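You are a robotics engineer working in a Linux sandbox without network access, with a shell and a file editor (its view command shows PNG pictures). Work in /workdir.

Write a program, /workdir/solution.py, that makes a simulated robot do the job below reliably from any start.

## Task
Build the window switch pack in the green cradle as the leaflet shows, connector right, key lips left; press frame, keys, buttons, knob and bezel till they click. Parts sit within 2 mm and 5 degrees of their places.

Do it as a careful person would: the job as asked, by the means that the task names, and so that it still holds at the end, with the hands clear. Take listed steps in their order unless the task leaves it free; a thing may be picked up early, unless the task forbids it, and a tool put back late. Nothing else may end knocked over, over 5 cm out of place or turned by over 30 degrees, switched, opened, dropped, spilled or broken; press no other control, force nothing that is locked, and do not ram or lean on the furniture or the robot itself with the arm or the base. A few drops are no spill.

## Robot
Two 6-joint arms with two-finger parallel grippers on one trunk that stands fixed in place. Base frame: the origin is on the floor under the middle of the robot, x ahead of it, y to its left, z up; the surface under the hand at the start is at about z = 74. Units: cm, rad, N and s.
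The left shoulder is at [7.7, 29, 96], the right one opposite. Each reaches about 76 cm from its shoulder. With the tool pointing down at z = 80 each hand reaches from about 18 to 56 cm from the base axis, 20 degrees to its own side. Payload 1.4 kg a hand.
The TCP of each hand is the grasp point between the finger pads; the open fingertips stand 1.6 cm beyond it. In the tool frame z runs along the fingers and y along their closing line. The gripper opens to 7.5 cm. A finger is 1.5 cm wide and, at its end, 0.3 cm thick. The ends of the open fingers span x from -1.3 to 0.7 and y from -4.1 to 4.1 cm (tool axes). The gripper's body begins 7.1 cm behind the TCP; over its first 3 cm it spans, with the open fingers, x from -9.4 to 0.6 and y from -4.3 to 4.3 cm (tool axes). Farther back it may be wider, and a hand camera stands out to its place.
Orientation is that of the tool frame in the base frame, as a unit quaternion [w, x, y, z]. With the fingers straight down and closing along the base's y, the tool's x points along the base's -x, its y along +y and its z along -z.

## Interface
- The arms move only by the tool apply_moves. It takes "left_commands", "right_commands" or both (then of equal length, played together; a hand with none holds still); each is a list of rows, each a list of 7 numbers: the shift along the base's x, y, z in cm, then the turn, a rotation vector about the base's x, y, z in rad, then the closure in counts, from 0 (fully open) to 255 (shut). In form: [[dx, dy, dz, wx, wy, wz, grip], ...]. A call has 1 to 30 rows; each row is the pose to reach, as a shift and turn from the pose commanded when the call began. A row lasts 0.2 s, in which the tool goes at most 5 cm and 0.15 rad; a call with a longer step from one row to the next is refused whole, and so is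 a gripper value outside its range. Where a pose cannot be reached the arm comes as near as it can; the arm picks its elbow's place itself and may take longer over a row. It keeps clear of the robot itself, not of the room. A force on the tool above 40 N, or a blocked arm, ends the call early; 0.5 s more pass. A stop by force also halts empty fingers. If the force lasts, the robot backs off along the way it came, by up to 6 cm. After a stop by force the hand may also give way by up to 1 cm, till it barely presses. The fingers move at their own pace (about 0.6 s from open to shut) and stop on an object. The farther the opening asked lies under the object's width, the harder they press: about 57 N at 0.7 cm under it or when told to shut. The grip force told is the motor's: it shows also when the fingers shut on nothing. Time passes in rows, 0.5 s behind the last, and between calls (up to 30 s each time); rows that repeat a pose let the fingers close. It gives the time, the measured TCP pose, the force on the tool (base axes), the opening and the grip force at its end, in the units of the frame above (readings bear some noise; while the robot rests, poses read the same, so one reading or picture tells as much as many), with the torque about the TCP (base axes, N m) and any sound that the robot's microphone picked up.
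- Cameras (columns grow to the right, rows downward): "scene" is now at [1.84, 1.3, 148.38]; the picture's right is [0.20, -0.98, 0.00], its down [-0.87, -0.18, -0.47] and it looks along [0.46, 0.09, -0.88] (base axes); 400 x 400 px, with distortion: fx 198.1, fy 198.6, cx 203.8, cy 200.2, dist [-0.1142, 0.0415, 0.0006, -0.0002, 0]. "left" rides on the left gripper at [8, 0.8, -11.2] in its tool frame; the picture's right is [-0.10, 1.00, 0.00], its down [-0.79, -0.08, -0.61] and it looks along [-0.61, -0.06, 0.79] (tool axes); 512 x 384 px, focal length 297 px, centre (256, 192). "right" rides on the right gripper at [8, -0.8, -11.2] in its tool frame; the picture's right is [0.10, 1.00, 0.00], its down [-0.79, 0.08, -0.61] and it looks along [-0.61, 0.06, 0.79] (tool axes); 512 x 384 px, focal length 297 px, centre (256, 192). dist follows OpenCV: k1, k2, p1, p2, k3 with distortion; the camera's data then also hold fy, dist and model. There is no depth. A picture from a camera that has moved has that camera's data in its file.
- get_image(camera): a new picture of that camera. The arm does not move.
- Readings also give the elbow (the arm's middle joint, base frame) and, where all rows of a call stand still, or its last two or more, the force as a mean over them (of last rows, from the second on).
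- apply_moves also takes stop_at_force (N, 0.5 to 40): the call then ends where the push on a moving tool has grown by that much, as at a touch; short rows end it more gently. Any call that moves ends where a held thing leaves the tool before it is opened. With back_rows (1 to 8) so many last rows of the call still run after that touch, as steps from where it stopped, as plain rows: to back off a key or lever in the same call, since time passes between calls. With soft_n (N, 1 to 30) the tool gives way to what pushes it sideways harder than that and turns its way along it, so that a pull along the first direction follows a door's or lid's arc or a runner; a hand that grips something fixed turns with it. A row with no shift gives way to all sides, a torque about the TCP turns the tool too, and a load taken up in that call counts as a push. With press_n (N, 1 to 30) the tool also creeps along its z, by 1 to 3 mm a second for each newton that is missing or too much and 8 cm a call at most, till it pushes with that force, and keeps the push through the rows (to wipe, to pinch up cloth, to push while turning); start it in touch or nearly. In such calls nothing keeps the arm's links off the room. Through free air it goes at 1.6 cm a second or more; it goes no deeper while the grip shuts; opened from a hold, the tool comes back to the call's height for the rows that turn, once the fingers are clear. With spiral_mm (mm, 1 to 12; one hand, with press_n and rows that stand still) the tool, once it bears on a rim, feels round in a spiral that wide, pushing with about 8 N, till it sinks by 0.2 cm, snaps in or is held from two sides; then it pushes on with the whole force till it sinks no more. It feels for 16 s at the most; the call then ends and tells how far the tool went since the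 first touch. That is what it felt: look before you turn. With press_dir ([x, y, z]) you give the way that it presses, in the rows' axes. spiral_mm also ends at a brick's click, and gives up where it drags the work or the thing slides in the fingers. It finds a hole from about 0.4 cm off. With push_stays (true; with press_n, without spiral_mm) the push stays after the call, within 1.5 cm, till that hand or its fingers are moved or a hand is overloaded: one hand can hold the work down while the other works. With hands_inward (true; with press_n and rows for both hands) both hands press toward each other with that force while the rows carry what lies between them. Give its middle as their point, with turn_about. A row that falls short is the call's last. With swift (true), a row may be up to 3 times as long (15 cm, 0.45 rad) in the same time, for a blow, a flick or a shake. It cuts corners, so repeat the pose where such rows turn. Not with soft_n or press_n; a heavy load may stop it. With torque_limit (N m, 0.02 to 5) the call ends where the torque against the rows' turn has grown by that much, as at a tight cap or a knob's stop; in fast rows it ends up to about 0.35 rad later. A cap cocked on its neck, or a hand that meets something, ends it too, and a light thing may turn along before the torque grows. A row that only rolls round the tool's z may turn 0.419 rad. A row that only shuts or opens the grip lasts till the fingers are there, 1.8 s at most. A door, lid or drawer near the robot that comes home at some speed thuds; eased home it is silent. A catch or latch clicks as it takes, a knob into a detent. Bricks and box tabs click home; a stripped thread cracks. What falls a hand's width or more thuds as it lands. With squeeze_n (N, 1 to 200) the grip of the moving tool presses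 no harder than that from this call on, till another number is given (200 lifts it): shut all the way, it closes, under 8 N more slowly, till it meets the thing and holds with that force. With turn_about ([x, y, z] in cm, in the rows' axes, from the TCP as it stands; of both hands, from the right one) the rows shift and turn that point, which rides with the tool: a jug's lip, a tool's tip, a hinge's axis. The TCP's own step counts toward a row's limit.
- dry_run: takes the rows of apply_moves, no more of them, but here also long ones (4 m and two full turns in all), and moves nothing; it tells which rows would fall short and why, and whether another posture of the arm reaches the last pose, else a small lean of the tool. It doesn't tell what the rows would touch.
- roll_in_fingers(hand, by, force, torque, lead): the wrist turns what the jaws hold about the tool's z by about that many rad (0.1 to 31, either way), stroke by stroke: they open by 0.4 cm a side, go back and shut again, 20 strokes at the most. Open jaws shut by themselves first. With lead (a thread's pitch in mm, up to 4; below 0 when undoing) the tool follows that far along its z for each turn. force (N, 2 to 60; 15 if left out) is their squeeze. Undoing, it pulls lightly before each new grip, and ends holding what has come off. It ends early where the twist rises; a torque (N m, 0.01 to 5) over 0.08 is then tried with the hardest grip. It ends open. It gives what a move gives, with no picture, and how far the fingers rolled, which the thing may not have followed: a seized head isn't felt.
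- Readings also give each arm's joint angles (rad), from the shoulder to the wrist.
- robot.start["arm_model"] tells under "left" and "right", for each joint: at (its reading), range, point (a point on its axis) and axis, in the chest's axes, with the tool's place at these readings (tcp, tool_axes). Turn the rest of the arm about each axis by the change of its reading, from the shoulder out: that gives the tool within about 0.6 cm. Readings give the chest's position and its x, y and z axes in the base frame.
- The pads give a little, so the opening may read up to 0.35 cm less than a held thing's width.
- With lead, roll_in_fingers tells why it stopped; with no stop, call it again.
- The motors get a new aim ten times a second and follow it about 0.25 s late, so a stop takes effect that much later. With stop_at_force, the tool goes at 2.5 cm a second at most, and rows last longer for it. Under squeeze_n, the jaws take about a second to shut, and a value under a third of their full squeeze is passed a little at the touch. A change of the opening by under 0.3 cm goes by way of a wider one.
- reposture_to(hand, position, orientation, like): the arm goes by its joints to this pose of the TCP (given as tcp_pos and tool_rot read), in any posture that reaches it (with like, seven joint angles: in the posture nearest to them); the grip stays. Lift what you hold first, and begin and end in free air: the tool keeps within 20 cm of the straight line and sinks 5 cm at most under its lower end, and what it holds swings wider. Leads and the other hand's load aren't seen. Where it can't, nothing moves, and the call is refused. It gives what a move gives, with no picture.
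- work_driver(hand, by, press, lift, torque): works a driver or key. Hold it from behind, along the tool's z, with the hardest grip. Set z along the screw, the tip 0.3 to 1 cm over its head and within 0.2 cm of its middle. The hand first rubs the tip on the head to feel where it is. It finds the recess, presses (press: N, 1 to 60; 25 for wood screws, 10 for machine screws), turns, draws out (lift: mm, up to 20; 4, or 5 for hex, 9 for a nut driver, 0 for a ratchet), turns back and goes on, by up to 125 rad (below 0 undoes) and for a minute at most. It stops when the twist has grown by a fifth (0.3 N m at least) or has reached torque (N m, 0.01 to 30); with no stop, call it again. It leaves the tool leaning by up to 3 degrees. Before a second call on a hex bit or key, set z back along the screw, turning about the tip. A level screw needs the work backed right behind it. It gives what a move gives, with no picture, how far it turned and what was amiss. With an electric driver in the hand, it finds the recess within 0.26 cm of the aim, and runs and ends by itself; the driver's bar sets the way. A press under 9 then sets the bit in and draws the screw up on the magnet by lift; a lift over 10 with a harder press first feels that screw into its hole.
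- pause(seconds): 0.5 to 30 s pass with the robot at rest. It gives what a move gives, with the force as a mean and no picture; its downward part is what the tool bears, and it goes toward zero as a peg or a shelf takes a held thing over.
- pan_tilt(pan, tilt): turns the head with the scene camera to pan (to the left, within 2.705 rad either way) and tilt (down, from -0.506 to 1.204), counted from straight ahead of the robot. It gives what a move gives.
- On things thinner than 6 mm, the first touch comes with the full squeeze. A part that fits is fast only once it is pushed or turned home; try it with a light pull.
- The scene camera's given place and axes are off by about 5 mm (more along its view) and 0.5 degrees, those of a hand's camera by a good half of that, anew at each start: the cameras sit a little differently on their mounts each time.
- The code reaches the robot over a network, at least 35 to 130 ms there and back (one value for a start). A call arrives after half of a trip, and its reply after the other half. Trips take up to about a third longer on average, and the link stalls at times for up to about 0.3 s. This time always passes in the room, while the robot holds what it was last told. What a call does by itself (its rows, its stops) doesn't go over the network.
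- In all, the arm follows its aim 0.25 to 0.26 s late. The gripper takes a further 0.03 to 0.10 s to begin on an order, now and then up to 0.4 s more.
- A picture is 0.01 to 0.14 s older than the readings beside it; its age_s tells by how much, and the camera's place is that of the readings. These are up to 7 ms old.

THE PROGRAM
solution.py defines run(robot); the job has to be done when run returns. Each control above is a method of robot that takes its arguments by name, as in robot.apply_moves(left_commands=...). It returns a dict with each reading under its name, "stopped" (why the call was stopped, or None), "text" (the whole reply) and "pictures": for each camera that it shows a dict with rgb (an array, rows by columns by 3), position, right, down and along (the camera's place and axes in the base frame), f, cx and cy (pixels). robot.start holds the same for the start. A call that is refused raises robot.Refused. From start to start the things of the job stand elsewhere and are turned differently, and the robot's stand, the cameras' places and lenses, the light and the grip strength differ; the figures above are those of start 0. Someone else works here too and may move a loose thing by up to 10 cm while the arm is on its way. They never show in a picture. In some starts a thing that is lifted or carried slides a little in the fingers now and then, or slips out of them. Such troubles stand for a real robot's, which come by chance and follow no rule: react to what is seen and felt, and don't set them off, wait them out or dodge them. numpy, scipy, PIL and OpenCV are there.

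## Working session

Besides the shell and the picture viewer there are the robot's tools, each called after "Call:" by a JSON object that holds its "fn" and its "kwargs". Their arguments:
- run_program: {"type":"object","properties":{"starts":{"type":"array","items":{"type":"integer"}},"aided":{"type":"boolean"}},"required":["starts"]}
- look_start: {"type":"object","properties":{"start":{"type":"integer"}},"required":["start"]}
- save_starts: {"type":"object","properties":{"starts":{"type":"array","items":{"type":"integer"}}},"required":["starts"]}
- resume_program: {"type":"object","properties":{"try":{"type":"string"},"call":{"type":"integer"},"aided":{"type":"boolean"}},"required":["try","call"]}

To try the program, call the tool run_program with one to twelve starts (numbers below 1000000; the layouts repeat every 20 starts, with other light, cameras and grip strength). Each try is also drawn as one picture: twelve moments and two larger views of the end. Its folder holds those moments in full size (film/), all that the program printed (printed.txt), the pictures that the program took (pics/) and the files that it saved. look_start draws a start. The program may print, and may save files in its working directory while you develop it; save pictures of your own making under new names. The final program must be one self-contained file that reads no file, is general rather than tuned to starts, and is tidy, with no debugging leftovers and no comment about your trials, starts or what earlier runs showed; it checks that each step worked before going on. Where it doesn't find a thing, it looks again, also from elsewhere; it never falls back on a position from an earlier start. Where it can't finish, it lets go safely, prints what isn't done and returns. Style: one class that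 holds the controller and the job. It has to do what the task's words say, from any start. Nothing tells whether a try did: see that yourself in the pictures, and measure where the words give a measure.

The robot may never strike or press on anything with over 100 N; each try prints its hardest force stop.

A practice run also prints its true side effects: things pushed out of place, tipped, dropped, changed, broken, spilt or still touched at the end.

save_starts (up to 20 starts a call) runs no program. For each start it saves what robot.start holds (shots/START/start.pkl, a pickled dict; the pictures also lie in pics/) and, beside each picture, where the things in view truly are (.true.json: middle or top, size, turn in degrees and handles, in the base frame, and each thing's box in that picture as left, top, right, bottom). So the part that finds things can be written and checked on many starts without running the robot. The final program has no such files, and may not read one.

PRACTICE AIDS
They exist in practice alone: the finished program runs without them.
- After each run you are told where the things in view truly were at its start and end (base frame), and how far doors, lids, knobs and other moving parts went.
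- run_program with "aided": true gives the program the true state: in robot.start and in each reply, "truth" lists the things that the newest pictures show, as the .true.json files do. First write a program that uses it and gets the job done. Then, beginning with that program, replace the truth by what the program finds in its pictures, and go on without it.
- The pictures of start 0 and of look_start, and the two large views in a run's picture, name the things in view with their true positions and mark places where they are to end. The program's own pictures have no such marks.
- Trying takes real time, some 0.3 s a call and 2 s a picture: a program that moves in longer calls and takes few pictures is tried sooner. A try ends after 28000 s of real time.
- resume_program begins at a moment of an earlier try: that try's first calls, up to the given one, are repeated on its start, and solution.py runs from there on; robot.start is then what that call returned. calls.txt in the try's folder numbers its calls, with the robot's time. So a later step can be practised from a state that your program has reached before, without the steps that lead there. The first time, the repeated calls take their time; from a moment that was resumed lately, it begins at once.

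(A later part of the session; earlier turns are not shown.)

```bash
cd /workdir/dev && cat src/g_see.py src/h_plan.py
```

```text
    # ------------------------------------------------------------------------------------------------------ seeing

    def overview(self):
        """A picture from the scene camera, and the pixels in it that the arms may hide."""
        view = picture_view(self.robot.get_image(camera="scene")["pictures"]["scene"])
        return view, np.any([shadowed(view, *self.outline(arm, self.tool(arm))) for arm in self.arms], 0)

    def find_bench(self, choice):
        """Finds the cradle, the mat and the leaflet with the scene camera, which turns if they are not in view.

        choice tells how many of the likeliest places for the cradle have proved wrong.
        """
        for arm in self.arms:
            self.withdraw(arm)
        pan, tilt = self.robot.start["head pan, tilt"]
        for turn in (0, 0.6, -0.6):
            if turn:
                self.note(self.robot.pan_tilt(pan=pan + turn, tilt=tilt))
            view, hidden = self.overview()
            mat = mat_coloured(view.soft) & (view.soft[..., 2] > 90)
            pixels = np.argwhere(ndimage.binary_opening(mat, np.ones((5, 5))))[:, ::-1]
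            if len(pixels) < 800:
                continue
            within = cv2.fillConvexPoly(np.zeros(mat.shape, np.uint8), cv2.convexHull(pixels.astype(np.int32)), 1) > 0
            middle = np.median(on_plane(view, pixels, TABLE), 0)
            for _, place in flat_candidates(view, ["cradle"], middle, 40, hidden & ~mat | ~within)[choice:]:
                facing_away = place[:2, 1] @ place[:2, 3] < 0
                self.bench = node(pose((*place[:2, 3], TABLE), (0, 0, heading(place) + np.pi * facing_away)))
                self.cradle = node(pose((0, 0, PLATE)), self.bench, SHAPES["cradle"], kind="cradle", step=None)
                self.mat, bounds = surroundings(view, self.bench, hidden & ~mat)
                self.things, self.room, self.sightings = [self.cradle], self.room[:1] + bounds, []
                self.promise = self.nearness(self.bench.local[:3, 3], 30)
                self.clutter, self.bare = np.full(self.promise.shape, 0.1), np.zeros(self.promise.shape, bool)
                self.survey(view, hidden)
                return self.calibrate()
        raise Setback("the cradle is not in view")

    def survey(self, view, hidden):
        """Notes where the scene camera shows something on the mat that is not known."""
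        level = np.log(view.soft + 20)
        tint = level - level.mean(2, keepdims=True) * 0.75
        mat = cv2.erode(mat_coloured(view.soft).astype(np.float32), np.ones((3, 3)))[..., None]
        usual = cv2.GaussianBlur(tint * mat, (0, 0), 7) / (cv2.GaussianBlur(mat, (0, 0), 7)[..., None] + 1e-6)
        view.usable = view.usable * ~ndimage.binary_dilation(hidden | silhouettes(view, self.room[:2]), iterations=4)
        self.chart(view, np.clip(norm(tint - usual) * 8 - 1, 0, 1) * ~silhouettes(view, self.things, 4), 150)

    def chart(self, view, surprise, reach):
        """Notes for the cells of the mat in view whether they are bare but for known things, and whether something else lies there."""
        points = self.cells()[:, :, None] + [(x, y, 0) for x, y in itertools.product(np.linspace(-0.8, 0.8, 5), repeat=2)]
        pixels, depth = project(view, points)
        usable = sample(view.usable, pixels) * (depth > 5) * (depth < reach)
        odd = np.clip(10 * (sample(np.float32(surprise), pixels) * usable).mean(2) - 0.3, 0, 1)
        whole = usable.min(2) > 0.5
        self.clutter = np.where(whole, odd, np.maximum(self.clutter, odd))
        known = silhouettes(view, [thing for thing in self.things if not self.is_loose(thing) or thing.local[2, 3] < 0.3
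                                   or thing.kind not in LONG], 2)
        self.bare[whole] = (sample(np.maximum(tones(view.soft)[..., 0], known), pixels).mean(2) - odd)[whole] > 0.93

    def calibration_slopes(self, arm, joints):
        """The hand's pose, and how it changes on the bench with each arm's zero and stand errors and the bench's place."""
        tool, slopes = arm.stand @ chain(arm.links, joints)[0], np.zeros((6, 25))

        def rigid(pivot):
            return np.block([[np.eye(3), np.cross(np.eye(3), tool[:3, 3] - pivot).T], [np.zeros((3, 3)), np.eye(3)]])

        first = 11 * (arm is self.arms[1])
        slopes[:, first:first + 11] = np.c_[jacobian(arm.links, joints, tool[:3, 3]), rigid(arm.links.base)[:, :5]]
        slopes[:, 22:] = -rigid(self.bench.local[:3, 3])[:, [0, 1, 5]]
        return tool, np.kron(np.eye(2), tool[:3, :3].T) @ slopes

    def calibrate(self):
        """Fits the arms' errors and the bench's place to the hand poses that the pictures have shown."""
        stiffness = np.array([0.01, 0.015, 0.02, 0.04, 0.04, 0.04, 0.3, 0.3, 0.3, 0.012, 0.012] * 2 + [1.2, 1.2, 0.04]) ** -2
        for _ in range(3):
            state = np.r_[*(np.r_[arm.zero, arm.stand_error] for arm in self.arms),
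                          (self.bench.local - self.bench.prior)[:2, 3], offset(self.bench.prior, self.bench.local)[5]]
            information, pull = np.diag(stiffness), -stiffness * state
            for arm, joints, seen, certainty in self.sightings[:16] + self.sightings[16:][-50:]:
                tool, slopes = self.calibration_slopes(arm, joints + arm.zero)
                miss = offset(tool, self.bench.local @ seen)
                if len(self.sightings) > 10:
                    certainty = certainty / (1 + miss @ certainty @ miss / 30)
                information += slopes.T @ certainty @ slopes
                pull += slopes.T @ certainty @ miss
            self.doubt = np.linalg.inv(information)
            step = self.doubt @ pull
            for arm, change in zip(self.arms, (step[:11], step[11:22])):
                arm.zero, arm.stand_error = arm.zero + change[:6], arm.stand_error + change[6:]
                arm.stand = pose(arm.links.base + arm.stand_error[:3], (*arm.stand_error[3:], 0)) @ pose(-arm.links.base)
            self.bench.local = pose((*step[22:24], 0)) @ self.bench.local @ pose(turn=(0, 0, step[24]))

    def hand_nodes(self, arm):
        """The hand as a node that pictures may correct, with its fingers, its palm and what it holds."""
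        arm.trim = np.eye(4)
        slopes = self.calibration_slopes(arm, arm.joints)[1]
        arm.hand = node(self.tool(arm), sigma=np.sqrt(np.diag(slopes @ self.doubt @ slopes.T) + HAND_SIGMA ** 2))
        gap = arm.gap if arm.held else arm.opening
        arm.fingers = [node(pose((0, side * gap / 2, 0)), arm.hand, shape) for side, shape in zip(BOTH, FINGERS)]
        if arm.held:
            arm.held.parent = arm.hand
        return arm.fingers + [node(np.eye(4), arm.hand, PALM)]

    def picture(self, arm):
        """A picture from the hand's camera. Its place tells the joints' readings, which may still have changed."""
        view = picture_view(self.robot.get_image(camera=arm.name)["pictures"][arm.name], arm.gains)
        arm.gains, arm.joints = view.gains, solve_joints(arm.links, view.local @ inverse(arm.mount.prior))[0]
        view.usable[288:] = 0
        return view

    def attach(self, arm, view):
        """Puts the view on the hand, and masks the fingers, the other arm, the robot's chest and the leaflet."""
        if len(arm.views) < 4 and not arm.held and arm.opening > 2:
            self.fit_mount(arm, view)
        view.parent, view.local = arm.hand, arm.mount.local
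        other = self.other(arm)
        fingers = sorted(other.fingers, key=lambda finger: norm((world(finger) - world(view))[:3, 3]))
        view.usable = view.usable * ~silhouettes(view, arm.fingers + fingers[:1 if other.held else 2], 2)
        view.usable *= ~shadowed(view, *arm_spheres(other.links, self.tool(other), other.joints), self.room[:2])

    def relocate(self, thing, views, scene):
        """Fits a thing that may have moved from several starts, and keeps what agrees best with all the views."""
        origin, prior, sigma, best = thing.local, thing.prior, thing.sigma, (-1,)
        starts = [(np.eye(4), (3, 2)), (np.eye(4), (14, 4, 2))]
        for own in (view for view in views if view.parent is thing.parent and len(views) > 1):
            tip, camera = moved(inverse(origin), [FINGERTIP, own.local[:3, 3]])
            starts[1:1] = [(pose(unit(camera - tip) * shift), (3, 2)) for shift in (0.25, -0.25, 0.5, -0.5)]
        for k, (change, reaches) in enumerate(starts):
            thing.local, thing.prior = origin @ change, prior @ change
            result = fit([(view, thing) for view in views], [thing], scene, reaches)
            weights = np.minimum(result.count, 20)
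            score = result.share @ weights / (weights.sum() + 1) - 0.05 * (k > 0) - 0.05 * (reaches[0] > 6)
            best = (score, thing.local, thing.prior, thing.sigma) if score > best[0] else best
            if best[0] > (0.6 if result.count.sum() > 120 else 0.8):
                break
            thing.sigma = np.maximum(sigma, thing.play)
        _, thing.local, thing.prior, thing.sigma = best

    def fit_mount(self, arm, view):
        """Finds how the camera sits on the hand, from the fingers in its first pictures."""
        fingers = [node(finger.local, shape=finger.shape) for finger in arm.fingers]
        arm.views.append((Record(**{**vars(view), "local": np.eye(4), "parent": arm.mount}), fingers))
        fit([(arm.views[-1][0], finger) for finger in fingers], [arm.mount], fingers, (14, 5, 3) if len(arm.views) == 1 else (3,))
        for reach in (2, 1.5):
            found = [probes(old, finger, pair) for old, pair in arm.views for finger in pair]
            adjust([match(probe, reach) for probe in found if probe], [arm.mount], 0.3 + 0.4 * reach)

    def look(self, arms, focus=()):
        """Takes a picture with each arm's camera and corrects the hands and the things in view by them.

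        Each thing that was compared gets, as its share, how much of its outline was found.
        """
        views = [self.picture(arm) for arm in arms]
        scene = self.things + [part for arm in self.arms for part in self.hand_nodes(arm)]
        pairs = []
        for arm, view in zip(arms, views):
            self.attach(arm, view)
            view.scene = scene
            pairs += [(view, thing) for thing in self.landmarks(view, focus)]
            self.register(arm, [pair for pair in pairs if pair[0] is view and among(self.bench, lineage(pair[1]))], scene)
        free = [thing for thing in self.things if thing.sigma is not None and any(thing is pair[1] for pair in pairs)]
        for thing in free:
            held = among(thing, [arm.held for arm in self.arms])
            thing.before, thing.prior = thing.local, thing.prior if held else thing.local
            if held or max(thing.sigma[:3]) > 0.12:
                self.relocate(thing, [view for view, other in pairs if other is thing], scene)
        free = [arm.hand for arm in arms] + free
        result = fit(pairs, free, scene, (3, 1.5, 1.5))
        for thing in self.things:
            mine = [k for k, pair in enumerate(pairs) if pair[1] is thing]
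            thing.count = result.count[mine].sum()
            thing.share = result.share[mine] @ result.count[mine] / max(thing.count, 1)
        self.learn(arms, free, result.information)
        return views

    def register(self, arm, pairs, scene):
        """Places the hand roughly by the things on the bench, searching wider while they do not agree."""
        hand, sigma = arm.hand, arm.hand.sigma
        best = (0.3, hand.local, sigma)
        rolls = (0, 0.08, -0.08, 0.15, -0.15) if norm(sigma[3:]) > 0.04 else (0,)
        for widening, roll in itertools.product((1, 4), rolls):
            hand.local, hand.sigma = hand.prior @ pose(turn=(0, 0, roll)), widening * sigma
            vague = 300 * (norm(hand.sigma[:3]) / 25 + norm(hand.sigma[3:]))
            result = fit(pairs, [hand], scene, (min(2.5 * vague, 60),) * int(vague > 4) + (12, 5) * int(vague > 10) + (4, 2))
            share = result.share @ result.count / (result.count.sum() + 20 * widening) - 0.02 * widening
            best = (share, hand.local, hand.sigma) if share > best[0] else best
            if share > 0.6 or result.count.sum() < 100 and len(rolls) == 1:
                break
        _, hand.local, hand.sigma = best

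    def landmarks(self, view, focus):
        """The things that a picture shows best, and those of special interest."""
        sizes = []
        for thing in self.things:
            pixels, depth = project(view, moved(world(thing), thing.shape.mids[::3]))
            visible = sample(view.usable, pixels) * (depth > 2) * (depth < 45)
            sizes.append(visible.sum() / max(depth.mean(), 10) ** 2 + among(thing, focus))
        return [self.things[k] for k in np.argsort(sizes)[::-1][:9] if sizes[k] > 0.008]

    def learn(self, arms, free, information):
        """Keeps what a fit has shown: how sure the things' places are now, and where the hands truly were."""
        prior = np.concatenate([np.square(item.sigma) for item in free]) ** -1
        doubt = np.linalg.inv(information + np.diag(prior))
        for thing, sigma in list(zip(free, np.sqrt(np.diag(doubt)).reshape(-1, 6)))[len(arms):]:
            if thing.share > (0.5 if thing.lit else 0.3):
                least = np.repeat([1, 1 / norm(thing.shape.high)], 3) * (0.1 if self.is_loose(thing) else 0.03)
                thing.sigma = np.minimum(thing.sigma, np.maximum(1.5 * sigma, least))
            else:
                thing.local = thing.before
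        seen = [inverse(self.bench.local) @ arm.hand.local for arm in self.arms]
        for k, arm in enumerate(arms):
            own = slice(6 * k, 6 * k + 6)
            gained = (np.linalg.inv(doubt[own, own]) - np.diag(prior[own])) / 3
            certainty = gained @ np.linalg.inv(np.eye(6) + np.diag(HAND_SIGMA ** 2) @ gained)
            joints = arm.joints + FLEX * weight_torques(arm.links, arm.joints) - BACKLASH * arm.lead
            if all(old[0] is not arm or np.abs(old[1] - joints).max() > 0.08 for old in self.sightings[-6:]):
                self.sightings.append((arm, joints, seen[arm is self.arms[1]], certainty))
        self.calibrate()
        for arm, local in zip(self.arms, seen):
            arm.hand.local = self.bench.local @ local
            if among(arm, arms):
                arm.trim = inverse(self.tool(arm)) @ arm.hand.local

    def missing(self):
        kinds = STANDS + [step.kind for step in STEPS]
        for thing in self.built + [thing for thing in self.things if not among(thing, self.built)]:
            if thing.kind in kinds:
                kinds.remove(thing.kind)
        return kinds

    def take_stock(self, view, spared=None):
        """Forgets the things that the picture does not show where they were, and looks for those not known."""
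        for thing in self.besides(spared):
            if (thing.share < 0.4 and thing.count >= 14 and self.is_loose(thing)
                    or thing.share < 0.3 and thing.count >= 60 and thing.kind in STANDS):
< truncated lines 236-265 >
...6 and self.on_mat(world(thing)[:3, 3], 1)
            if plausible and thing.kind in self.missing() and not taken:
                thing.sigma = leeway(thing.local, 0.2, 0.02, *[0.2, 0.03] * (thing.kind in LONG))
                self.things.append(thing)
                view.scene.append(thing)

    def fit_large(self, view, kind, place):
        """The best fit of a large thing near a place: on the mat or on a stand, tilted, or shifted along its length."""
        sight, best = place[:3, 3] - world(view)[:3, 3], None
        lies = [(0, 0.012, 0.002), (1.15, 0.15, 0.004), (0.6, 0.5, 0.08)][:1 if kind in STANDS else 3]
        for shift, (height, rise, lean) in itertools.product((0, 2, -2), lies):
            top = moved(place, (shift, 0, 0)) + sight / sight[2] * (height + 0.6 * SHAPES[kind].high[2] - 1.2)
            start = pose((*top[:2], TABLE + height), place[:3, :3])
            thing = self.refine(view, self.new_thing(kind, start, leeway(start, 1, 0.1, rise, lean)), (12, 5, 4, 3))
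            if thing.share > 0.45:
                self.turn_right_way(view, thing)
                self.refine(view, thing, (4, 3, 1.5))
            best = thing if best is None or thing.share > best.share else best
            if not 0.25 < best.share < (0.8 if shift else 0.9):
                break
        return best

    def turn_right_way(self, view, thing):
        """Turns a nearly symmetric thing by half a turn if the picture says so; returns how clearly (cm2) it speaks."""
        twin = node(thing.local @ pose(turn=(0, 0, np.pi)), thing.parent, thing.shape)
        fits = colour_fits(view, view.usable, [thing, twin], moved(world(thing), (0, 0, thing.shape.high[2] / 2)))
        if fits[1][0] > fits[0][0] + 0.03:
            thing.local = thing.prior = twin.local
        return abs(fits[1][0] - fits[0][0])

    def spot_small(self, view):
        """Adds the small parts that the picture shows; returns what is still unexplained in it."""
        surprise = surprises(view, view.scene)
        for kinds, pixel, radius in colour_patches(view, surprise):
            middle = on_plane(view, pixel, TABLE + 0.8)
            distance = norm(middle - world(view)[:3, 3])
            column, row = pixel.astype(int)
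            plausible = (0.4 if len(kinds) > 1 else 0.2) < radius * distance / view.focal < 1.8
            if plausible and distance < 42 and self.on_mat(middle, -2) and surprise[row - 1:row + 2, column - 1:column + 2].any():
                thing = self.identify(view, surprise, kinds, middle)
                if thing:
                    self.things.append(thing)
                    view.scene.append(thing)
                    surprise = surprise * ~silhouettes(view, [thing], 2)
        return surprise

    def on_mat(self, points, margin):
        """Whether points lie over the mat and in front of the leaflet."""
        beyond = np.abs(moved(inverse(self.bench.local), points)[..., :2] - self.mat.mean(0)) - np.ptp(self.mat, axis=0) / 2
        at_leaflet = moved(inverse(world(self.room[1])), points)
        return (beyond.max(-1) < -margin) & ((at_leaflet[..., 1] < -margin) | (np.abs(at_leaflet[..., 0]) > 21.5 + margin))

    def identify(self, view, surprise, kinds, middle):
        """The small part, and the way it lies, that explains the picture best around a point; None if none does."""
        best = None
        for tumbled in (False, True):
            guesses = [self.new_thing(kind, resting(kind, rotation((0, 0, yaw)) @ lie, (*middle[:2], TABLE)))
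                       for kind in kinds for lie, period in LIES[kind.split()[-1]][tumbled:None if tumbled else 1]
                       for yaw in np.radians(np.arange(0, period, 15))]
            fits = colour_fits(view, surprise, guesses, middle, 8)
            for thing, (gain, right_tone, shift) in sorted(zip(guesses, fits), key=lambda pair: -pair[1][0])[:2 + 2 * len(kinds)]:
                place = pose(shift) @ world(thing)
                whole = sample(view.usable, project(view, moved(place, box_corners(thing.shape)))[0]).mean()
                if whole < 0.8 or right_tone < 0.6:
                    continue
                thing = self.refine(view, self.new_thing(thing.kind, place, leeway(place, 0.25, 0.2)), (3, 2, 1.5))
                centre = moved(world(thing), (thing.shape.low + thing.shape.high) / 2)
                (gain, thing.error, _), = colour_fits(view, surprise, [thing], centre)
                thing.merit = gain * (0.5 + thing.share) * (0.85 if tumbled else 1)
                if thing.share > 0.7 and thing.count >= 12 and gain > 0.25 and distance_to(self.things, centre) > 0.25:
                    best = thing if best is None or thing.merit > best.merit else best
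            if best and best.share > 0.88:
                break
        return best

    def view_point(self, point, distance=30, pixel=(256, 85), arms=None, avoid=None):
        """Brings a hand's camera over a point, looking down as steeply as it can, and returns that arm.

        avoid collects the directions that the point has been seen from; a new one is preferred.
        """
        options = []
        for arm in arms or [arm for arm in self.arms if not arm.held]:
            tools, sights, cost = self.vantages(arm, point, distance, pixel)
            if len(tools):
                cost += 2 * np.arccos(sights[:, 2]) + 0.5 * (self.separation(arm, tools) < 0)
                for sight in avoid or []:
                    cost += 2 * np.exp(-(norm(sights - sight) / 0.4) ** 2)
                options.append((cost.min(), arm, tools[cost.argmin()], sights[cost.argmin()]))
        if not options:
            return None
        _, arm, tool, sight = min(options, key=lambda option: option[0])
        if avoid is not None:
            avoid.append(sight)
        centres, radii = self.outline(self.other(arm), self.tool(self.other(arm)))
        if (norm(np.cross(centres - point, sight)) - radii).min() < 0.45 * distance:
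            self.withdraw(self.other(arm))
        arm.opening = (6, 3, 5, 4, NARROW)[len(arm.views)]
        self.travel(arm, tool)
        return arm

    def calibrate_arms(self):
        """Shows the cradle to each hand's camera from several sides."""
        for arm in sorted(self.arms, key=lambda arm: norm(arm.links.base - self.bench.local[:3, 3])):
            sights, good = [], 0
            for distance, pixel in [(24, (256, 85)), (19, (256, 85)), (27, (95, 120)), (27, (417, 120))] * 2:
                if good < 4 and self.view_point(world(self.cradle)[:3, 3], distance, pixel, [arm], sights):
                    kept = len(self.sightings)
                    view, = self.look([arm], [self.cradle])
                    if self.cradle.share > 0.45:
                        good += 1
                        self.take_stock(view)
                    else:
                        del self.sightings[kept:]
                        self.calibrate()
            if good < 2:
                raise Setback(f"the {arm.name} hand's camera does not find the cradle")

    def search(self, done, views=16):
        """Looks over the mat until done() holds, each time where something unknown is likeliest to lie."""
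        sights = []
        for k in range(views):
            if done():
                break
            if k % 4 == 0:
                for arm in self.arms[:k]:
                    self.withdraw(arm)
                self.survey(*self.overview())
            cells = self.cells()
            interest = ndimage.gaussian_filter(self.clutter * self.on_mat(cells, 1.5) + 0.002, 1.5, mode="constant")
            point = cells.reshape(-1, 3)[(np.sqrt(interest) * self.promise).argmax()]
            self.promise *= 1 - 0.7 * self.nearness(point, 7)
            arm = self.view_point(point, avoid=sights)
            del sights[:-2]
            if arm:
                self.take_stock(*self.look([arm]))
        return done()

    def nearness(self, point, radius):
        """For each cell of the mat: 1 near the point, falling to 0 beyond the radius."""
        return self.on_mat(self.cells(), 0) / (1 + (norm((self.cells() - point)[..., :2]) / radius) ** 4)

    def cells(self):
        """A grid of points over the mat."""
        x, y = np.meshgrid(*(np.arange(low + 1, high, 2) for low, high in self.mat.T))
        return moved(self.bench.local, np.stack([x, y, np.ones_like(x)], -1))

    def forget(self, thing, *views):
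        """Drops a thing from the map and from what views expect; the next search begins around where it was."""
        near = self.nearness(world(thing)[:3, 3], 11)
        self.promise, self.clutter = np.maximum(self.promise, 1.5 * near), np.maximum(self.clutter, 0.1 * near)
        self.things = self.besides(thing)
        for view in views:
            view.scene = [other for other in view.scene if other is not thing]

    # ---------------------------------------------------------------------------------------------------- planning

    def seat(self, step):
        """Where a part belongs, given where the part that guides it has been seen."""
        base = world(self.base_of(step))
        return pose((*base[:2, 3], TABLE), (0, 0, heading(base))) @ step.seat

    def base_of(self, step):
        return next(thing for thing in [self.cradle] + self.built if thing.kind == step.base)

    def besides(self, thing):
        return [other for other in self.things if other is not thing]

    def posture_costs(self, arm, tools, care=1):
        """How badly the arm stands at tool poses near the table; a stretched arm moves less exactly."""
        cost = np.full(tools.shape[:-2], np.inf)
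        over_table = (tools[..., 2, :3] @ HAND_SPHERES[:, :3].T - HAND_SPHERES[:, 3]).min(-1) + tools[..., 2, 3] - TABLE
        possible = (over_table > 0.4) & (tools[..., 2, 2] < 0)
        if possible.any():
            _, slack, bend = self.reach(arm, tools[possible])
            reached = (slack > 0.05) & (bend > 0.25)
            possible[possible] = reached
            room = np.minimum(self.clearance(arm, tools[possible]), over_table[possible])
            cost[possible] = (care * 0.25 / bend[reached] ** 2 + 3 * np.maximum(0.25 - slack[reached], 0)
                              + np.maximum(1.3 - room, 0) + np.where(room > 0.2, 0, np.inf))
        return cost + care * (tools[..., 2, 0] + 0.2) ** 2

    def finger_room(self, tool, width, obstacles):
        """The opening that leaves the fingers most room between the part and the obstacles, and that room."""
        openings = np.minimum(width + np.array([0.35, 0.6, 0.9, 1.3, 1.8]), OPEN)
        points = np.array([moved(tool, finger_points(opening)) for opening in openings])
        rooms = np.minimum(distance_to(obstacles, points).min(1), (openings - width) / 2)
        return openings[(rooms + 0.02 * openings).argmax()], rooms.max()

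    def crowding_cost(self, tool, width, obstacles):
        """How badly other things stand in the way of a grip."""
        hand_room = (distance_to(obstacles, moved(tool, HAND_SPHERES[:, :3])) - HAND_SPHERES[:, 3]).min()
        room = min(self.finger_room(tool, width, obstacles)[1], hand_room)
        return 3 * max(0.5 - room, 0) + 20 * max(0.1 - room, 0)

    def rests_for(self, thing):
        """Poses in which a part could be put down: on bare mat or, for the flat parts, on the rails."""
        others, cells = self.besides(thing), self.cells()
        bare = self.bare & self.on_mat(cells, 1)
        spots = self.random.permutation(cells[ndimage.binary_erosion(bare) & (distance_to(others, cells) > 3.3)])
        tumbled = thing.kind not in LONG and world(thing)[2, 2] < 0.8
        turns = [resting(thing.kind, rotation((0, 0, yaw)) @ lie, (0, 0, 0)) for yaw in np.radians(np.arange(0, 360, 15))
                 for lie in [np.eye(3), ON_SIDE, ON_SIDE.T, ON_END, ON_END.T, ON_TOP][:6 if tumbled else 1]]
        rests = (np.array([pose((*spot[:2], TABLE)) for spot in spots]).reshape(-1, 1, 4, 4) @ turns).reshape(-1, 4, 4)
        if thing.kind in LONG:
            footprint = np.array([(x, y, 0.5) for x in np.linspace(thing.shape.low[0], thing.shape.high[0], 12) for y in (-3, -1, 1, 3)])
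            points = carried(rests, footprint)
            index = (moved(inverse(self.bench.local), points)[..., 1::-1] - self.mat[0, ::-1] - 1) / 2
            free = ndimage.map_coordinates(bare, np.moveaxis(index, -1, 0), order=0) & (distance_to(others, points - (0, 0, 0.3)) > 1)
            on_rails = [world(rails) @ pose((0, y, rails.shape.high[2]), (0, 0, yaw)) for rails in others for y in (-3.5, 0, 3.5)
                        for yaw in (0, np.pi) if rails.kind == "rails"]
            on_rails = [rest for rest in on_rails if distance_to([other for other in others if other.kind != "rails"], moved(rest, footprint)).min() > 1]
            return np.array(on_rails + list(self.random.permutation(rests[free.all(1)])[:800]))
        return self.random.permutation(rests)[:1500 if tumbled else 500]

    def plan(self, thing, step):
        """Which arm takes a part and how; and, unless it can be built in so, where it is put down for a new grip."""
        grips, obstacles = grips_on(thing.kind), self.besides(thing)
        place = raised(world(thing), max(0, TABLE - moved(world(thing), box_corners(thing.shape))[:, 2].min()))

        def costs(places, care=1):
            tools = places[:, None] @ grips.tools
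            lowest = tools[..., 2, 3] + FINGER_END * tools[..., 2, 2] - FINGER_HALF * np.abs(tools[..., 2, 0])
            return np.stack([self.posture_costs(arm, tools, care) + np.where(lowest > TABLE - 0.06, 0, np.inf) for arm in self.arms], 1)

        def crowding(where, k):
            return self.crowding_cost(where @ grips.tools[k], grips.widths[k], obstacles)

        def crowding_at_rest(n):
            return crowding(rests[n], k) + crowding(rests[n], (at_rest[n] + grips.costs + onward).min(0).argmin())

        taking = costs(place[None])[0] + grips.costs
        for arm, tool in self.failures:
            taking[int(arm is self.arms[1])] += np.exp(-((place @ grips.tools - tool) ** 2 @ (8, 8, 8, 0.1)).sum(1))
        onward = direct = costs(self.seat(step)[None], 3)[0] + np.where(grips.final, 0, np.inf)
        cost, (side, k) = cheapest(taking + direct, lambda _, k: crowding(place, k))
        if cost > direct.min() + REGRIP + taking.min() and len(rests := self.rests_for(thing)):
            at_rest = costs(rests)
            for _ in range(4):
                via = REGRIP + at_rest + (at_rest + grips.costs + onward).min((1, 2), keepdims=True)
                onward = np.minimum(direct, via.min(0))
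            cost, (side, k) = cheapest(taking + onward, lambda _, k: crowding(place, k))
        rest = None
        if onward[side, k] < direct[side, k]:
            rest = rests[cheapest(via[:, side, k], crowding_at_rest)[1]]
        return Record(thing=thing, arm=self.arms[side], grip=grips.tools[k], width=grips.widths[k], rest=rest, cost=cost)
```

```bash
cd /workdir/dev && cat src/i_job.py
```

```text
    # ---------------------------------------------------------------------------------------------------- handling

    def set_fingers(self, arm, opening):
        """Opens or shuts the fingers while friction holds the arm where it is."""
        arm.opening = opening
        self.send(arm, [arm.joints + 0.3 * arm.lead * self.friction(arm, arm.joints)] * 5)

    def aiming(self, arm, target, point, side, turn, lean):
        """The way a point of the hand goes per cm of height when the shoulder alone lifts it, and a measure for settle
        that tells how far from the target the hand would come down that way.
        """
        way = jacobian(arm.links, self.readings_for(arm, target), moved(target, point))[:3, 1]
        measure = np.diag([1 / side, 1 / side, 0, 1 / lean, 1 / lean, 1 / turn])
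        measure[:2, 2] = -way[:2] / way[2] / side
        return way / way[2], measure

    def sink(self, arm, point, height, tries=1):
        """Lowers a point of the hand to a height by the shoulder alone, which leaves the other joints where they are."""
        for _ in range(tries):
            place, shoulder = moved(self.tool(arm), point), np.eye(6)[1]
            depth = place[2] - height
            if depth < 0.1:
                break
            arm.lead[1] = 1
            start = arm.joints + arm.lead * self.friction(arm, arm.joints) * (0.5, 1, 0, 0.25, 0.5, 0.5)
            turn = -depth / jacobian(arm.links, arm.joints, place)[2, 1]
            self.send(arm, [start + shoulder * (0.85 * arm.drag[0] + turn * part) for part in [*eased(depth / 0.15), 1]])

    def press(self, arm, target, point, force, draw=(0, 0, 0)):
        """Moves straight to the target, bears down with a point of the hand, draws it along if asked to, and eases off.

        All joints give way evenly. Returns how far the point has stayed above its target.
        """
        path = [(tool, 0) for tool in line_between(self.tool(arm), target, 0.2)]
        path += [(target, load) for load in np.linspace(0, force, 2 + int(force / 3))[1:]]
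        path += [(tool, force) for tool in line_between(target, pose(draw) @ target, 0.4)[1:]]
        aims, last = [], arm.joints
        for tool, load in path:
            joints = self.readings_for(arm, tool)
            lever = jacobian(arm.links, joints, moved(tool, point))[2]
            arm.lead, last = np.clip(arm.lead + (joints - last) / 0.002, -1, 1), joints
            aims.append(joints + arm.lead * self.friction(arm, joints) * (0.5, 1, 1, 1, 0.5, 0.5) - lever * load / STIFFNESS)
        self.send(arm, aims)
        self.send(arm, [(aims[-1] + arm.joints) / 2, arm.joints])
        return (moved(self.tool(arm), point) - moved(target, point))[2]

    def lift_off(self, arm, height):
        self.glide(arm, raised(self.tool(arm), height), 0.7)

    def inspect(self, plan):
        """Brings the open hand over a part and looks at it from there; tells whether it lies as the plan assumes.

        Glare may spoil that look, so less is asked of a part that has been found anew where it was doubted.
        """
        arm, thing, planned = plan.arm, plan.thing, world(plan.thing)
        target = planned @ plan.grip
        arm.opening, _ = self.finger_room(target, plan.width, self.besides(thing))
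        self.travel(arm, raised(target, 2.6))
        thing.sigma = np.maximum(thing.sigma, leeway(thing.local, 0.3, 0.05))
        view, = self.look([arm], [thing])
        found_anew = any(norm((tool - target)[:3, 3]) < 1.5 for _, tool in self.failures)
        present = thing.share > (0.15 if found_anew else 0.5)
        if thing.kind in LONG and thing.share > 0.5:
            self.turn_right_way(view, thing)
        if not present:
            self.failures.append((arm, target))
            self.forget(thing, view)
        self.take_stock(view, thing)
        change = offset(planned, world(thing))
        return present and norm(change[:3]) < 1.2 and norm(change[3:]) < 0.3

    def pick(self, plan):
        """Takes the part that the hand is over, and lifts it."""
        arm, thing = plan.arm, plan.thing
        target = world(thing) @ plan.grip
        self.failures.append((arm, target))
        opening, room = self.finger_room(target, plan.width, self.besides(thing))
        top = moved(world(thing), box_corners(thing.shape))[:, 2].max()
        above = np.clip(top + 0.3 - moved(target, finger_points(0))[:, 2].min(), 0.6, 1.4)
        way, measure = self.aiming(arm, target, FINGERTIP, np.clip(0.4 * room, 0.07, 0.2), 0.04, 0.05)
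        arm.opening = opening
        for hover in (raised(target, above), pose(0.15 * way) @ target):
            self.glide(arm, hover)
            self.settle(arm, hover, FINGERTIP, measure, 3)
        self.sink(arm, FINGERTIP, moved(target, FINGERTIP)[2], 3)
        while_open = self.tool(arm)
        self.set_fingers(arm, 0)
        if not self.grips(arm, plan.width):
            self.set_fingers(arm, opening)
            self.lift_off(arm, 3)
            raise Setback(f"the fingers have not caught the {thing.kind}")
        self.take_hold(arm, plan, while_open)
        self.check_hold(arm, [arm])
        thing.gripped = thing.local
        self.lift_off(arm, 1.5)
        beneath = self.room[0].shape.high[0] + 1 - moved(self.tool(arm) @ thing.local, box_corners(thing.shape))[:, 0].min()
        if beneath > 0:
            self.glide(arm, pose((beneath, 0, 0)) @ self.tool(arm))
        if not self.grips(arm, plan.width):
            raise Setback(f"the {thing.kind} has slipped")
        self.failures.pop()

    def grips(self, arm, width):
        return abs(arm.gap + 0.1 - width) < 0.35

    def take_hold(self, arm, plan, while_open):
        """Hangs the part on the hand, squared and centred by the fingers. The hand may have given way as they shut."""
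        thing, jump = plan.thing, offset(while_open, self.tool(arm))
        thing.source = world(thing)
        found = inverse(while_open @ pose(jump[:3] / 2, jump[3:] / 2)) @ thing.source @ plan.grip
        shift = moved(found, FINGERTIP) * (1, 0, 1)
        thing.local = thing.prior = pose(shift, rotvec(found[:3, :3]) * (0, 1, 0)) @ pose(-FINGERTIP) @ inverse(plan.grip)
        squeezed = np.abs(thing.local[1, :3]) > 0.9
        thing.play = np.r_[np.where(squeezed, 0.03, 0.15 + norm(jump[:3]) / 2), np.where(squeezed, 0.04, 0.015)]
        thing.parent, thing.lit, thing.width, arm.held = arm.hand, thing.kind in LONG, plan.width, thing

    def check_hold(self, arm, arms, focus=(), looseness=1.0):
        """Measures how the part sits in the fingers."""
        thing = arm.held
        thing.sigma = thing.play * looseness
        if self.grips(arm, thing.width):
            self.look(arms, [thing, *focus])
        if not self.grips(arm, thing.width) or thing.share < 0.3 and thing.count > 10:
            raise Setback(f"the {thing.kind} has slipped")

    def has_slid(self, arm):
        """Whether the hand's camera shows the part elsewhere than when it was gripped."""
        thing = arm.held
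        then, now = (moved(place, (thing.shape.low + thing.shape.high) / 2) for place in (thing.gripped, thing.local))
        aside = norm(np.cross(now - then, unit(then - arm.mount.local[:3, 3])))
        return aside > 0.15 or norm(offset(thing.gripped, thing.local)[3:]) > 0.12

    def let_go(self, arm):
        """Opens the fingers as far as there is room and lifts the hand; the part belongs to the bench again."""
        thing, arm.held = arm.held, None
        thing.parent, thing.local = self.bench, inverse(self.bench.local) @ self.tool(arm) @ thing.local
        thing.lit, thing.play = True, 0
        self.set_fingers(arm, self.finger_room(self.tool(arm), thing.width, self.besides(thing))[0])
        self.lift_off(arm, 3)

    def put_down(self, arm, rest):
        """Puts the held part down for a new grip."""
        thing = arm.held
        target = rest @ inverse(thing.local)
        self.travel(arm, raised(target, 1.5))
        self.check_hold(arm, [arm])
        corners = moved(thing.local, box_corners(thing.shape))
        ground = moved(rest, box_corners(thing.shape))[:, 2].min()
        self.glide(arm, raised(target, ground + 0.1 - moved(target, corners)[:, 2].min()), 0.3)
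        self.sink(arm, corners[moved(self.tool(arm), corners)[:, 2].argmin()], ground - 0.15)
        self.let_go(arm)
        thing.local = inverse(self.bench.local) @ pose((*world(thing)[:2, 3], rest[2, 3]), rest[:3, :3])
        thing.shape, thing.sigma = SHAPES[thing.kind], leeway(thing.local, 0.3, 0.08)
        self.take_stock(*self.look([arm], [thing]))

    def way_home(self, thing):
        """The level way from a thing to the nearer shoulder."""
        return min(((arm.links.base - world(thing)[:3, 3]) * (1, 1, 0) for arm in self.arms), key=norm)

    def draw_nearer(self, thing):
        """Slides a part that lies too far away for a grip over the mat, with a fingertip behind it.

        The bezel may also be drawn by a window, but only lengthwise, as it would tip over otherwise.
        """
        place, outward = world(thing), -unit(self.way_home(thing))
        middle, edges = moved(place, (thing.shape.low + thing.shape.high) / 2), moved(place, thing.shape.mids)
        in_line = edges[np.abs(np.cross(edges - middle, outward)[:, 2]) < 0.5]
        far_side = middle + outward * ((in_line - middle) @ outward).max()
        hooks = [(far_side + outward * beyond, outward, 0.3) for beyond in (1, 0.6, 0.3)]
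        if thing.kind == "bezel":
            lengthwise = place[:3, 0] * np.sign(place[:3, 0] @ outward)
            hooks.append((middle - KEY_COLUMN * lengthwise, lengthwise, 0.2))

        def room(draw):
            return min(1.5, distance_to(self.besides(thing), edges + np.linspace(0.1, 1, 10)[:, None, None] * draw).min())

        for spot, way, swerve in hooks:
            draws = [rotation((0, 0, turn)) @ way * -length
                     for length in np.linspace(norm(self.way_home(thing)) - FAR + 5, 4, 3) for turn in (0, swerve, -swerve)]
            if self.tap(np.array([*spot[:2], edges[:, 2].max()]), 3, max(draws, key=room)):
                return
        raise Setback(f"the {thing.kind} is out of reach")

    def fetch(self, step):
        """Gets a part for the step into a hand, held so that it can be built in. Returns that arm."""
        def candidates():
            return [thing for thing in self.things if self.is_loose(thing) and thing.kind == step.kind]

        for _ in range(8):
            if not self.search(candidates):
                raise Setback(f"no {step.kind} is to be seen")
            plan = min((self.plan(thing, step) for thing in candidates()), key=lambda plan: plan.cost)
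            if plan.cost > 9 and norm(self.way_home(plan.thing)) > FAR:
                self.forget(plan.thing)
                self.draw_nearer(plan.thing)
            elif np.isinf(plan.cost):
                self.forget(plan.thing)
                raise Setback(f"the {step.kind} is out of reach")
            elif self.inspect(plan):
                self.pick(plan)
                if plan.rest is None:
                    return plan.arm
                self.put_down(plan.arm, plan.rest)
        raise Setback(f"no good grip on the {step.kind}")

    # ---------------------------------------------------------------------------------------------------- building

    def watch(self, worker, point):
        """Brings the other hand's camera to where it sees a point under the worker's hand from the side."""
        arm, tool = self.other(worker), self.tool(worker)
        tools, sights, cost = self.vantages(arm, point, 20, (256, 105), 15000)
        here = self.tool(arm)
        eye = here @ arm.mount.local
        pixel, depth = project(Record(focal=297, centre=np.array([256, 192])), point, eye)
        if depth > 0 and (np.abs(pixel - (256, 100)) < (190, 55)).all():
            tools, sights = np.concatenate([tools, [here]]), np.vstack([sights, unit(eye[:3, 3] - point)])
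            cost = np.r_[cost, 8 * np.log(norm(eye[:3, 3] - point) / 20) ** 2 - 0.3]
        centres, radii = self.outline(worker, raised(tool, -1.5))
        along = np.clip(sights @ (centres - point).T, 0, 25)
        blocked = (radii - norm(point + sights[:, None] * along[..., None] - centres))[:, radii > 1.7].max(1)
        room = np.min([self.separation(arm, tools, raised(tool, rise)) for rise in (-2.5, 3)], axis=0)
        own_sight = unit(moved(tool, worker.mount.local[:3, 3]) - point)
        cost = (cost + np.maximum(2 - room, 0) ** 2 + np.maximum(blocked + 1, 0) + 3 * (sights @ own_sight) ** 4
                + 8 * np.maximum(0.5 - sights[:, 2], 0))
        for vantage in tools[np.argsort(cost)[:15]]:
            if np.array_equal(vantage, here) and arm.opening == NARROW:
                return
            if self.is_clear(arm, vantage):
                arm.opening = NARROW
                return self.travel(arm, vantage, insist=True)

    def seated_tool(self, arm, step, height=0.0):
        """The hand's pose in which the held part is so high over its place."""
        return raised(self.seat(step), height) @ inverse(arm.held.local)

    def align(self, arm, step, scatter):
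        """Brings the held part just over its place by what both cameras show, and lowers it until it should be caught.

        After a miss, scatter (cm) makes it aim a little differently.
        """
        thing, guides = arm.held, [self.cradle, self.base_of(step)]
        aside = pose((*self.random.normal(0, scatter, 2), 0))
        self.watch(arm, self.seat(step)[:3, 3] + (0, 0, step.entry))
        self.check_hold(arm, self.arms, guides)
        if self.has_slid(arm) and self.setbacks < 3 or self.reach(arm, self.seated_tool(arm, step))[1] < 0:
            raise Setback(f"the {thing.kind} has slid in the fingers")
        thing.prior = thing.local
        way, measure = self.aiming(arm, self.seated_tool(arm, step, step.entry), thing.local[:3, 3], 0.05,
                                   *((0.009, 0.03) if step.kind in LONG else (0.04, 0.07)))
        for round_number in range(6):
            hover, point = aside @ pose(0.35 * way) @ self.seated_tool(arm, step, step.entry), thing.local[:3, 3]
            miss = moved(hover, point) - moved(self.tool(arm), point)
            if round_number and self.settle(arm, hover, point, measure, 0) < 1.1 + 0.15 * round_number:
                break
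            if miss[2] > 0.3:
                self.lift_off(arm, miss[2] + 0.7)
            if norm(miss) > 0.5 or miss[2] > 0.3:
                self.glide(arm, hover, 0.3)
            self.settle(arm, hover, point, measure, 4)
            self.check_hold(arm, self.arms, guides, 0.3)
        self.sink(arm, thing.local[:3, 3], self.seat(step)[2, 3] + step.entry - 0.2)

    def insert(self, arm, step):
        """Sets the held part into its place, presses it till it clicks if it is to, and lets it go."""
        arm.held.shape = SHAPES.get("lifted " + step.kind, arm.held.shape)
        self.travel(arm, self.seated_tool(arm, step, step.entry + 1.8))
        for attempt in range(4):
            self.align(arm, step, 0.03 * attempt)
            for force in (1, 5, 10, 16):
                high = self.press(arm, self.seated_tool(arm, step), arm.held.local[:3, 3], force)
                entered = high < 0.65 * step.entry
                if self.has_clicked(step) if step.clicks else entered:
                    return self.let_go(arm)
                if force > 1 and not entered:
                    break
            if entered:
                return self.let_go(arm)
            self.lift_off(arm, step.entry + 1.5 - min(high, step.entry))
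        raise Setback(f"the {step.kind} does not go in")

    def has_clicked(self, step):
        """Whether a click has been heard for each part that needs one, up to this step, and none has popped out since."""
        return self.snaps - self.pops >= sum(thing.step.clicks for thing in self.built) + step.clicks

    def tap(self, spot, force, draw=(0, 0, 0)):
        """Presses on a spot with the shut fingers, and tells whether it was within reach.

        To draw a far thing along, the hand may lie low and on its side.
        """
        pitches, rolls = (range(30, 70, 3), range(-60, 61, 15)) if any(draw) else (range(0, 46, 5), [0])
        yaws, pitches, rolls = np.radians(list(itertools.product(range(0, 360, 5), pitches, rolls))).T
        turns = tool_turn(yaws, pitches) @ [rotation((0, 0, roll)) for roll in rolls]
        tips = np.c_[-np.clip(turns[:, 2, :2] / 0.3, -1, 1) * (0.4, 0.2), np.full(len(turns), FINGER_END)]
        tools = np.array([pose(spot - turn @ tip, turn) for turn, tip in zip(turns, tips)])

        def crowding(_, k):
            way = np.linspace(0, 1, 7)[:, None, None] * draw - (0, 0, 1.2 * any(draw))
            points, centres = moved(tools[k], finger_points(0)), moved(tools[k], HAND_SPHERES[:, :3])
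            finger_room = distance_to(self.things, points[points[:, 2] > spot[2] + 0.5] + way).min()
            return 4 * max(0.5 - min(finger_room, (distance_to(self.things, centres + way) - HAND_SPHERES[:, 3]).min()), 0)

        flatness = 8 * any(draw) * (1 + turns[:, 2, 2])
        cost, (side, k) = cheapest(np.array([self.posture_costs(arm, tools) + flatness for arm in self.arms]), crowding)
        if np.isinf(cost):
            return False
        arm, hover = self.arms[side], raised(tools[k], 0.6)
        arm.opening = 0
        self.travel(arm, raised(hover, 1.6))
        self.look([arm])
        self.glide(arm, hover)
        self.settle(arm, hover, tips[k], np.diag([7, 7, 0, 10, 10, 10]), 3)
        self.press(arm, raised(tools[k], -0.1), tips[k], force, draw)
        self.glide(arm, raised(self.tool(arm), 0.3) @ pose((0, 0, -4 if any(draw) else -2.5)))
        return True

    def seat_error(self, thing, step):
        """Looks at a part that should be in its place; returns how far from it its corners are, or None if it is not seen."""
        seat = self.seat(step)
        thing.local, thing.sigma = inverse(self.bench.local) @ seat, np.array([0.13, 0.13, 0.3, 0.05, 0.04, 0.03])
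        self.look(self.arms, [thing, self.cradle])
        corners = box_corners(thing.shape)
        return moved(inverse(seat) @ world(thing), corners) - corners if thing.share > 0.5 else None

    def secure(self, thing, step):
        """Makes sure that a part which was let go at its place is home, and presses it there if it is not."""
        def is_home():
            return self.has_clicked(step) if step.clicks else error[:, 2].mean() < 0.2 and error[:, 2].max() < 0.35

        if step.clicks and self.has_clicked(step):
            return
        spots = PRESS_SPOTS[step.kind.split()[-1]]
        for force, spot in [*itertools.product((10, 20) if step.clicks else (3,), spots), (0, None)]:
            error = self.seat_error(thing, step)
            if error is None or norm(error[:, :2]).mean() > 0.3:
                break
            if force and not is_home():
                self.tap(moved(world(thing), spot), force)
            if is_home():
                return
        raise Setback(f"the {step.kind} is not home")

    def record(self, thing, step):
        """Makes a part that is home a piece of the pack, and drops what it covers from the map."""
        base, seat = self.base_of(step), self.seat(step)
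        guides = any(later.base == step.kind for later in STEPS)
        thing.parent, thing.local, thing.step = base, inverse(world(base)) @ seat, step
        thing.sigma = np.array([0.03, 0.03, 0.01, 0.001, 0.001, 0.004]) if guides else None
        covered = [old for old in self.built if old.kind in ("board", "pad") and step.kind == "frame"
                   or old.kind == "pusher" and norm(old.step.seat[:2, 3] - step.seat[:2, 3]) < 0.1]
        self.things = [other for other in self.besides(thing) if not among(other, covered)] + [thing]
        self.built.append(thing)

    def recover(self):
        """Takes the arms apart and empties the hands after a setback."""
        self.note(self.robot.pause(seconds=0.5))
        for arm in sorted(self.arms, key=lambda arm: arm.held is not None) * 2:
            if (arm.adrift or self.other(arm).adrift) and self.separation(arm, self.tool(arm)) < 3:
                with contextlib.suppress(Setback):
                    self.withdraw(arm)
        for arm in self.arms:
            thing = arm.held
            self.hand_nodes(arm)
            if thing and self.grips(arm, thing.width):
                rests = np.array([thing.source, *self.rests_for(thing)])
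                tools = rests @ inverse(thing.local)
                costs = self.posture_costs(arm, tools) + 0.03 * norm((tools - self.tool(arm))[:, :3, 3])
                costs[0] += 3
                _, index = cheapest(costs, lambda n: self.crowding_cost(tools[n], thing.width, self.besides(thing)))
                self.put_down(arm, rests[index])
            elif thing:
                self.forget(thing)
                arm.held = None

    def get_ready(self):
        for choice in (0, 1, 0, 2):
            try:
                self.find_bench(choice)
                return self.calibrate_arms()
            except Setback as setback:
                print(f"Looking again: {setback}.")
        raise Setback("the cradle was not found")

    def build_in(self, step):
        for self.setbacks in range(8):
            try:
                if self.setbacks:
                    self.recover()
                arm = self.fetch(step)
                thing = arm.held
                self.insert(arm, step)
                self.secure(thing, step)
                return self.record(thing, step)
            except (Setback, self.robot.Refused) as setback:
                print(f"Trying again: {setback}.")
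        raise Setback(f"the {step.kind} could not be built in")

    def build(self):
        try:
            self.get_ready()
            for step in STEPS:
                self.build_in(step)
            print("The switch pack is built.")
        except (Setback, self.robot.Refused) as setback:
            print(f"Giving up: {setback}. Not done: {', '.join(step.kind for step in STEPS[len(self.built):])}.")
            with contextlib.suppress(Setback, self.robot.Refused):
                self.recover()
        for arm in self.arms:
            with contextlib.suppress(Setback, self.robot.Refused):
                self.withdraw(arm)
```

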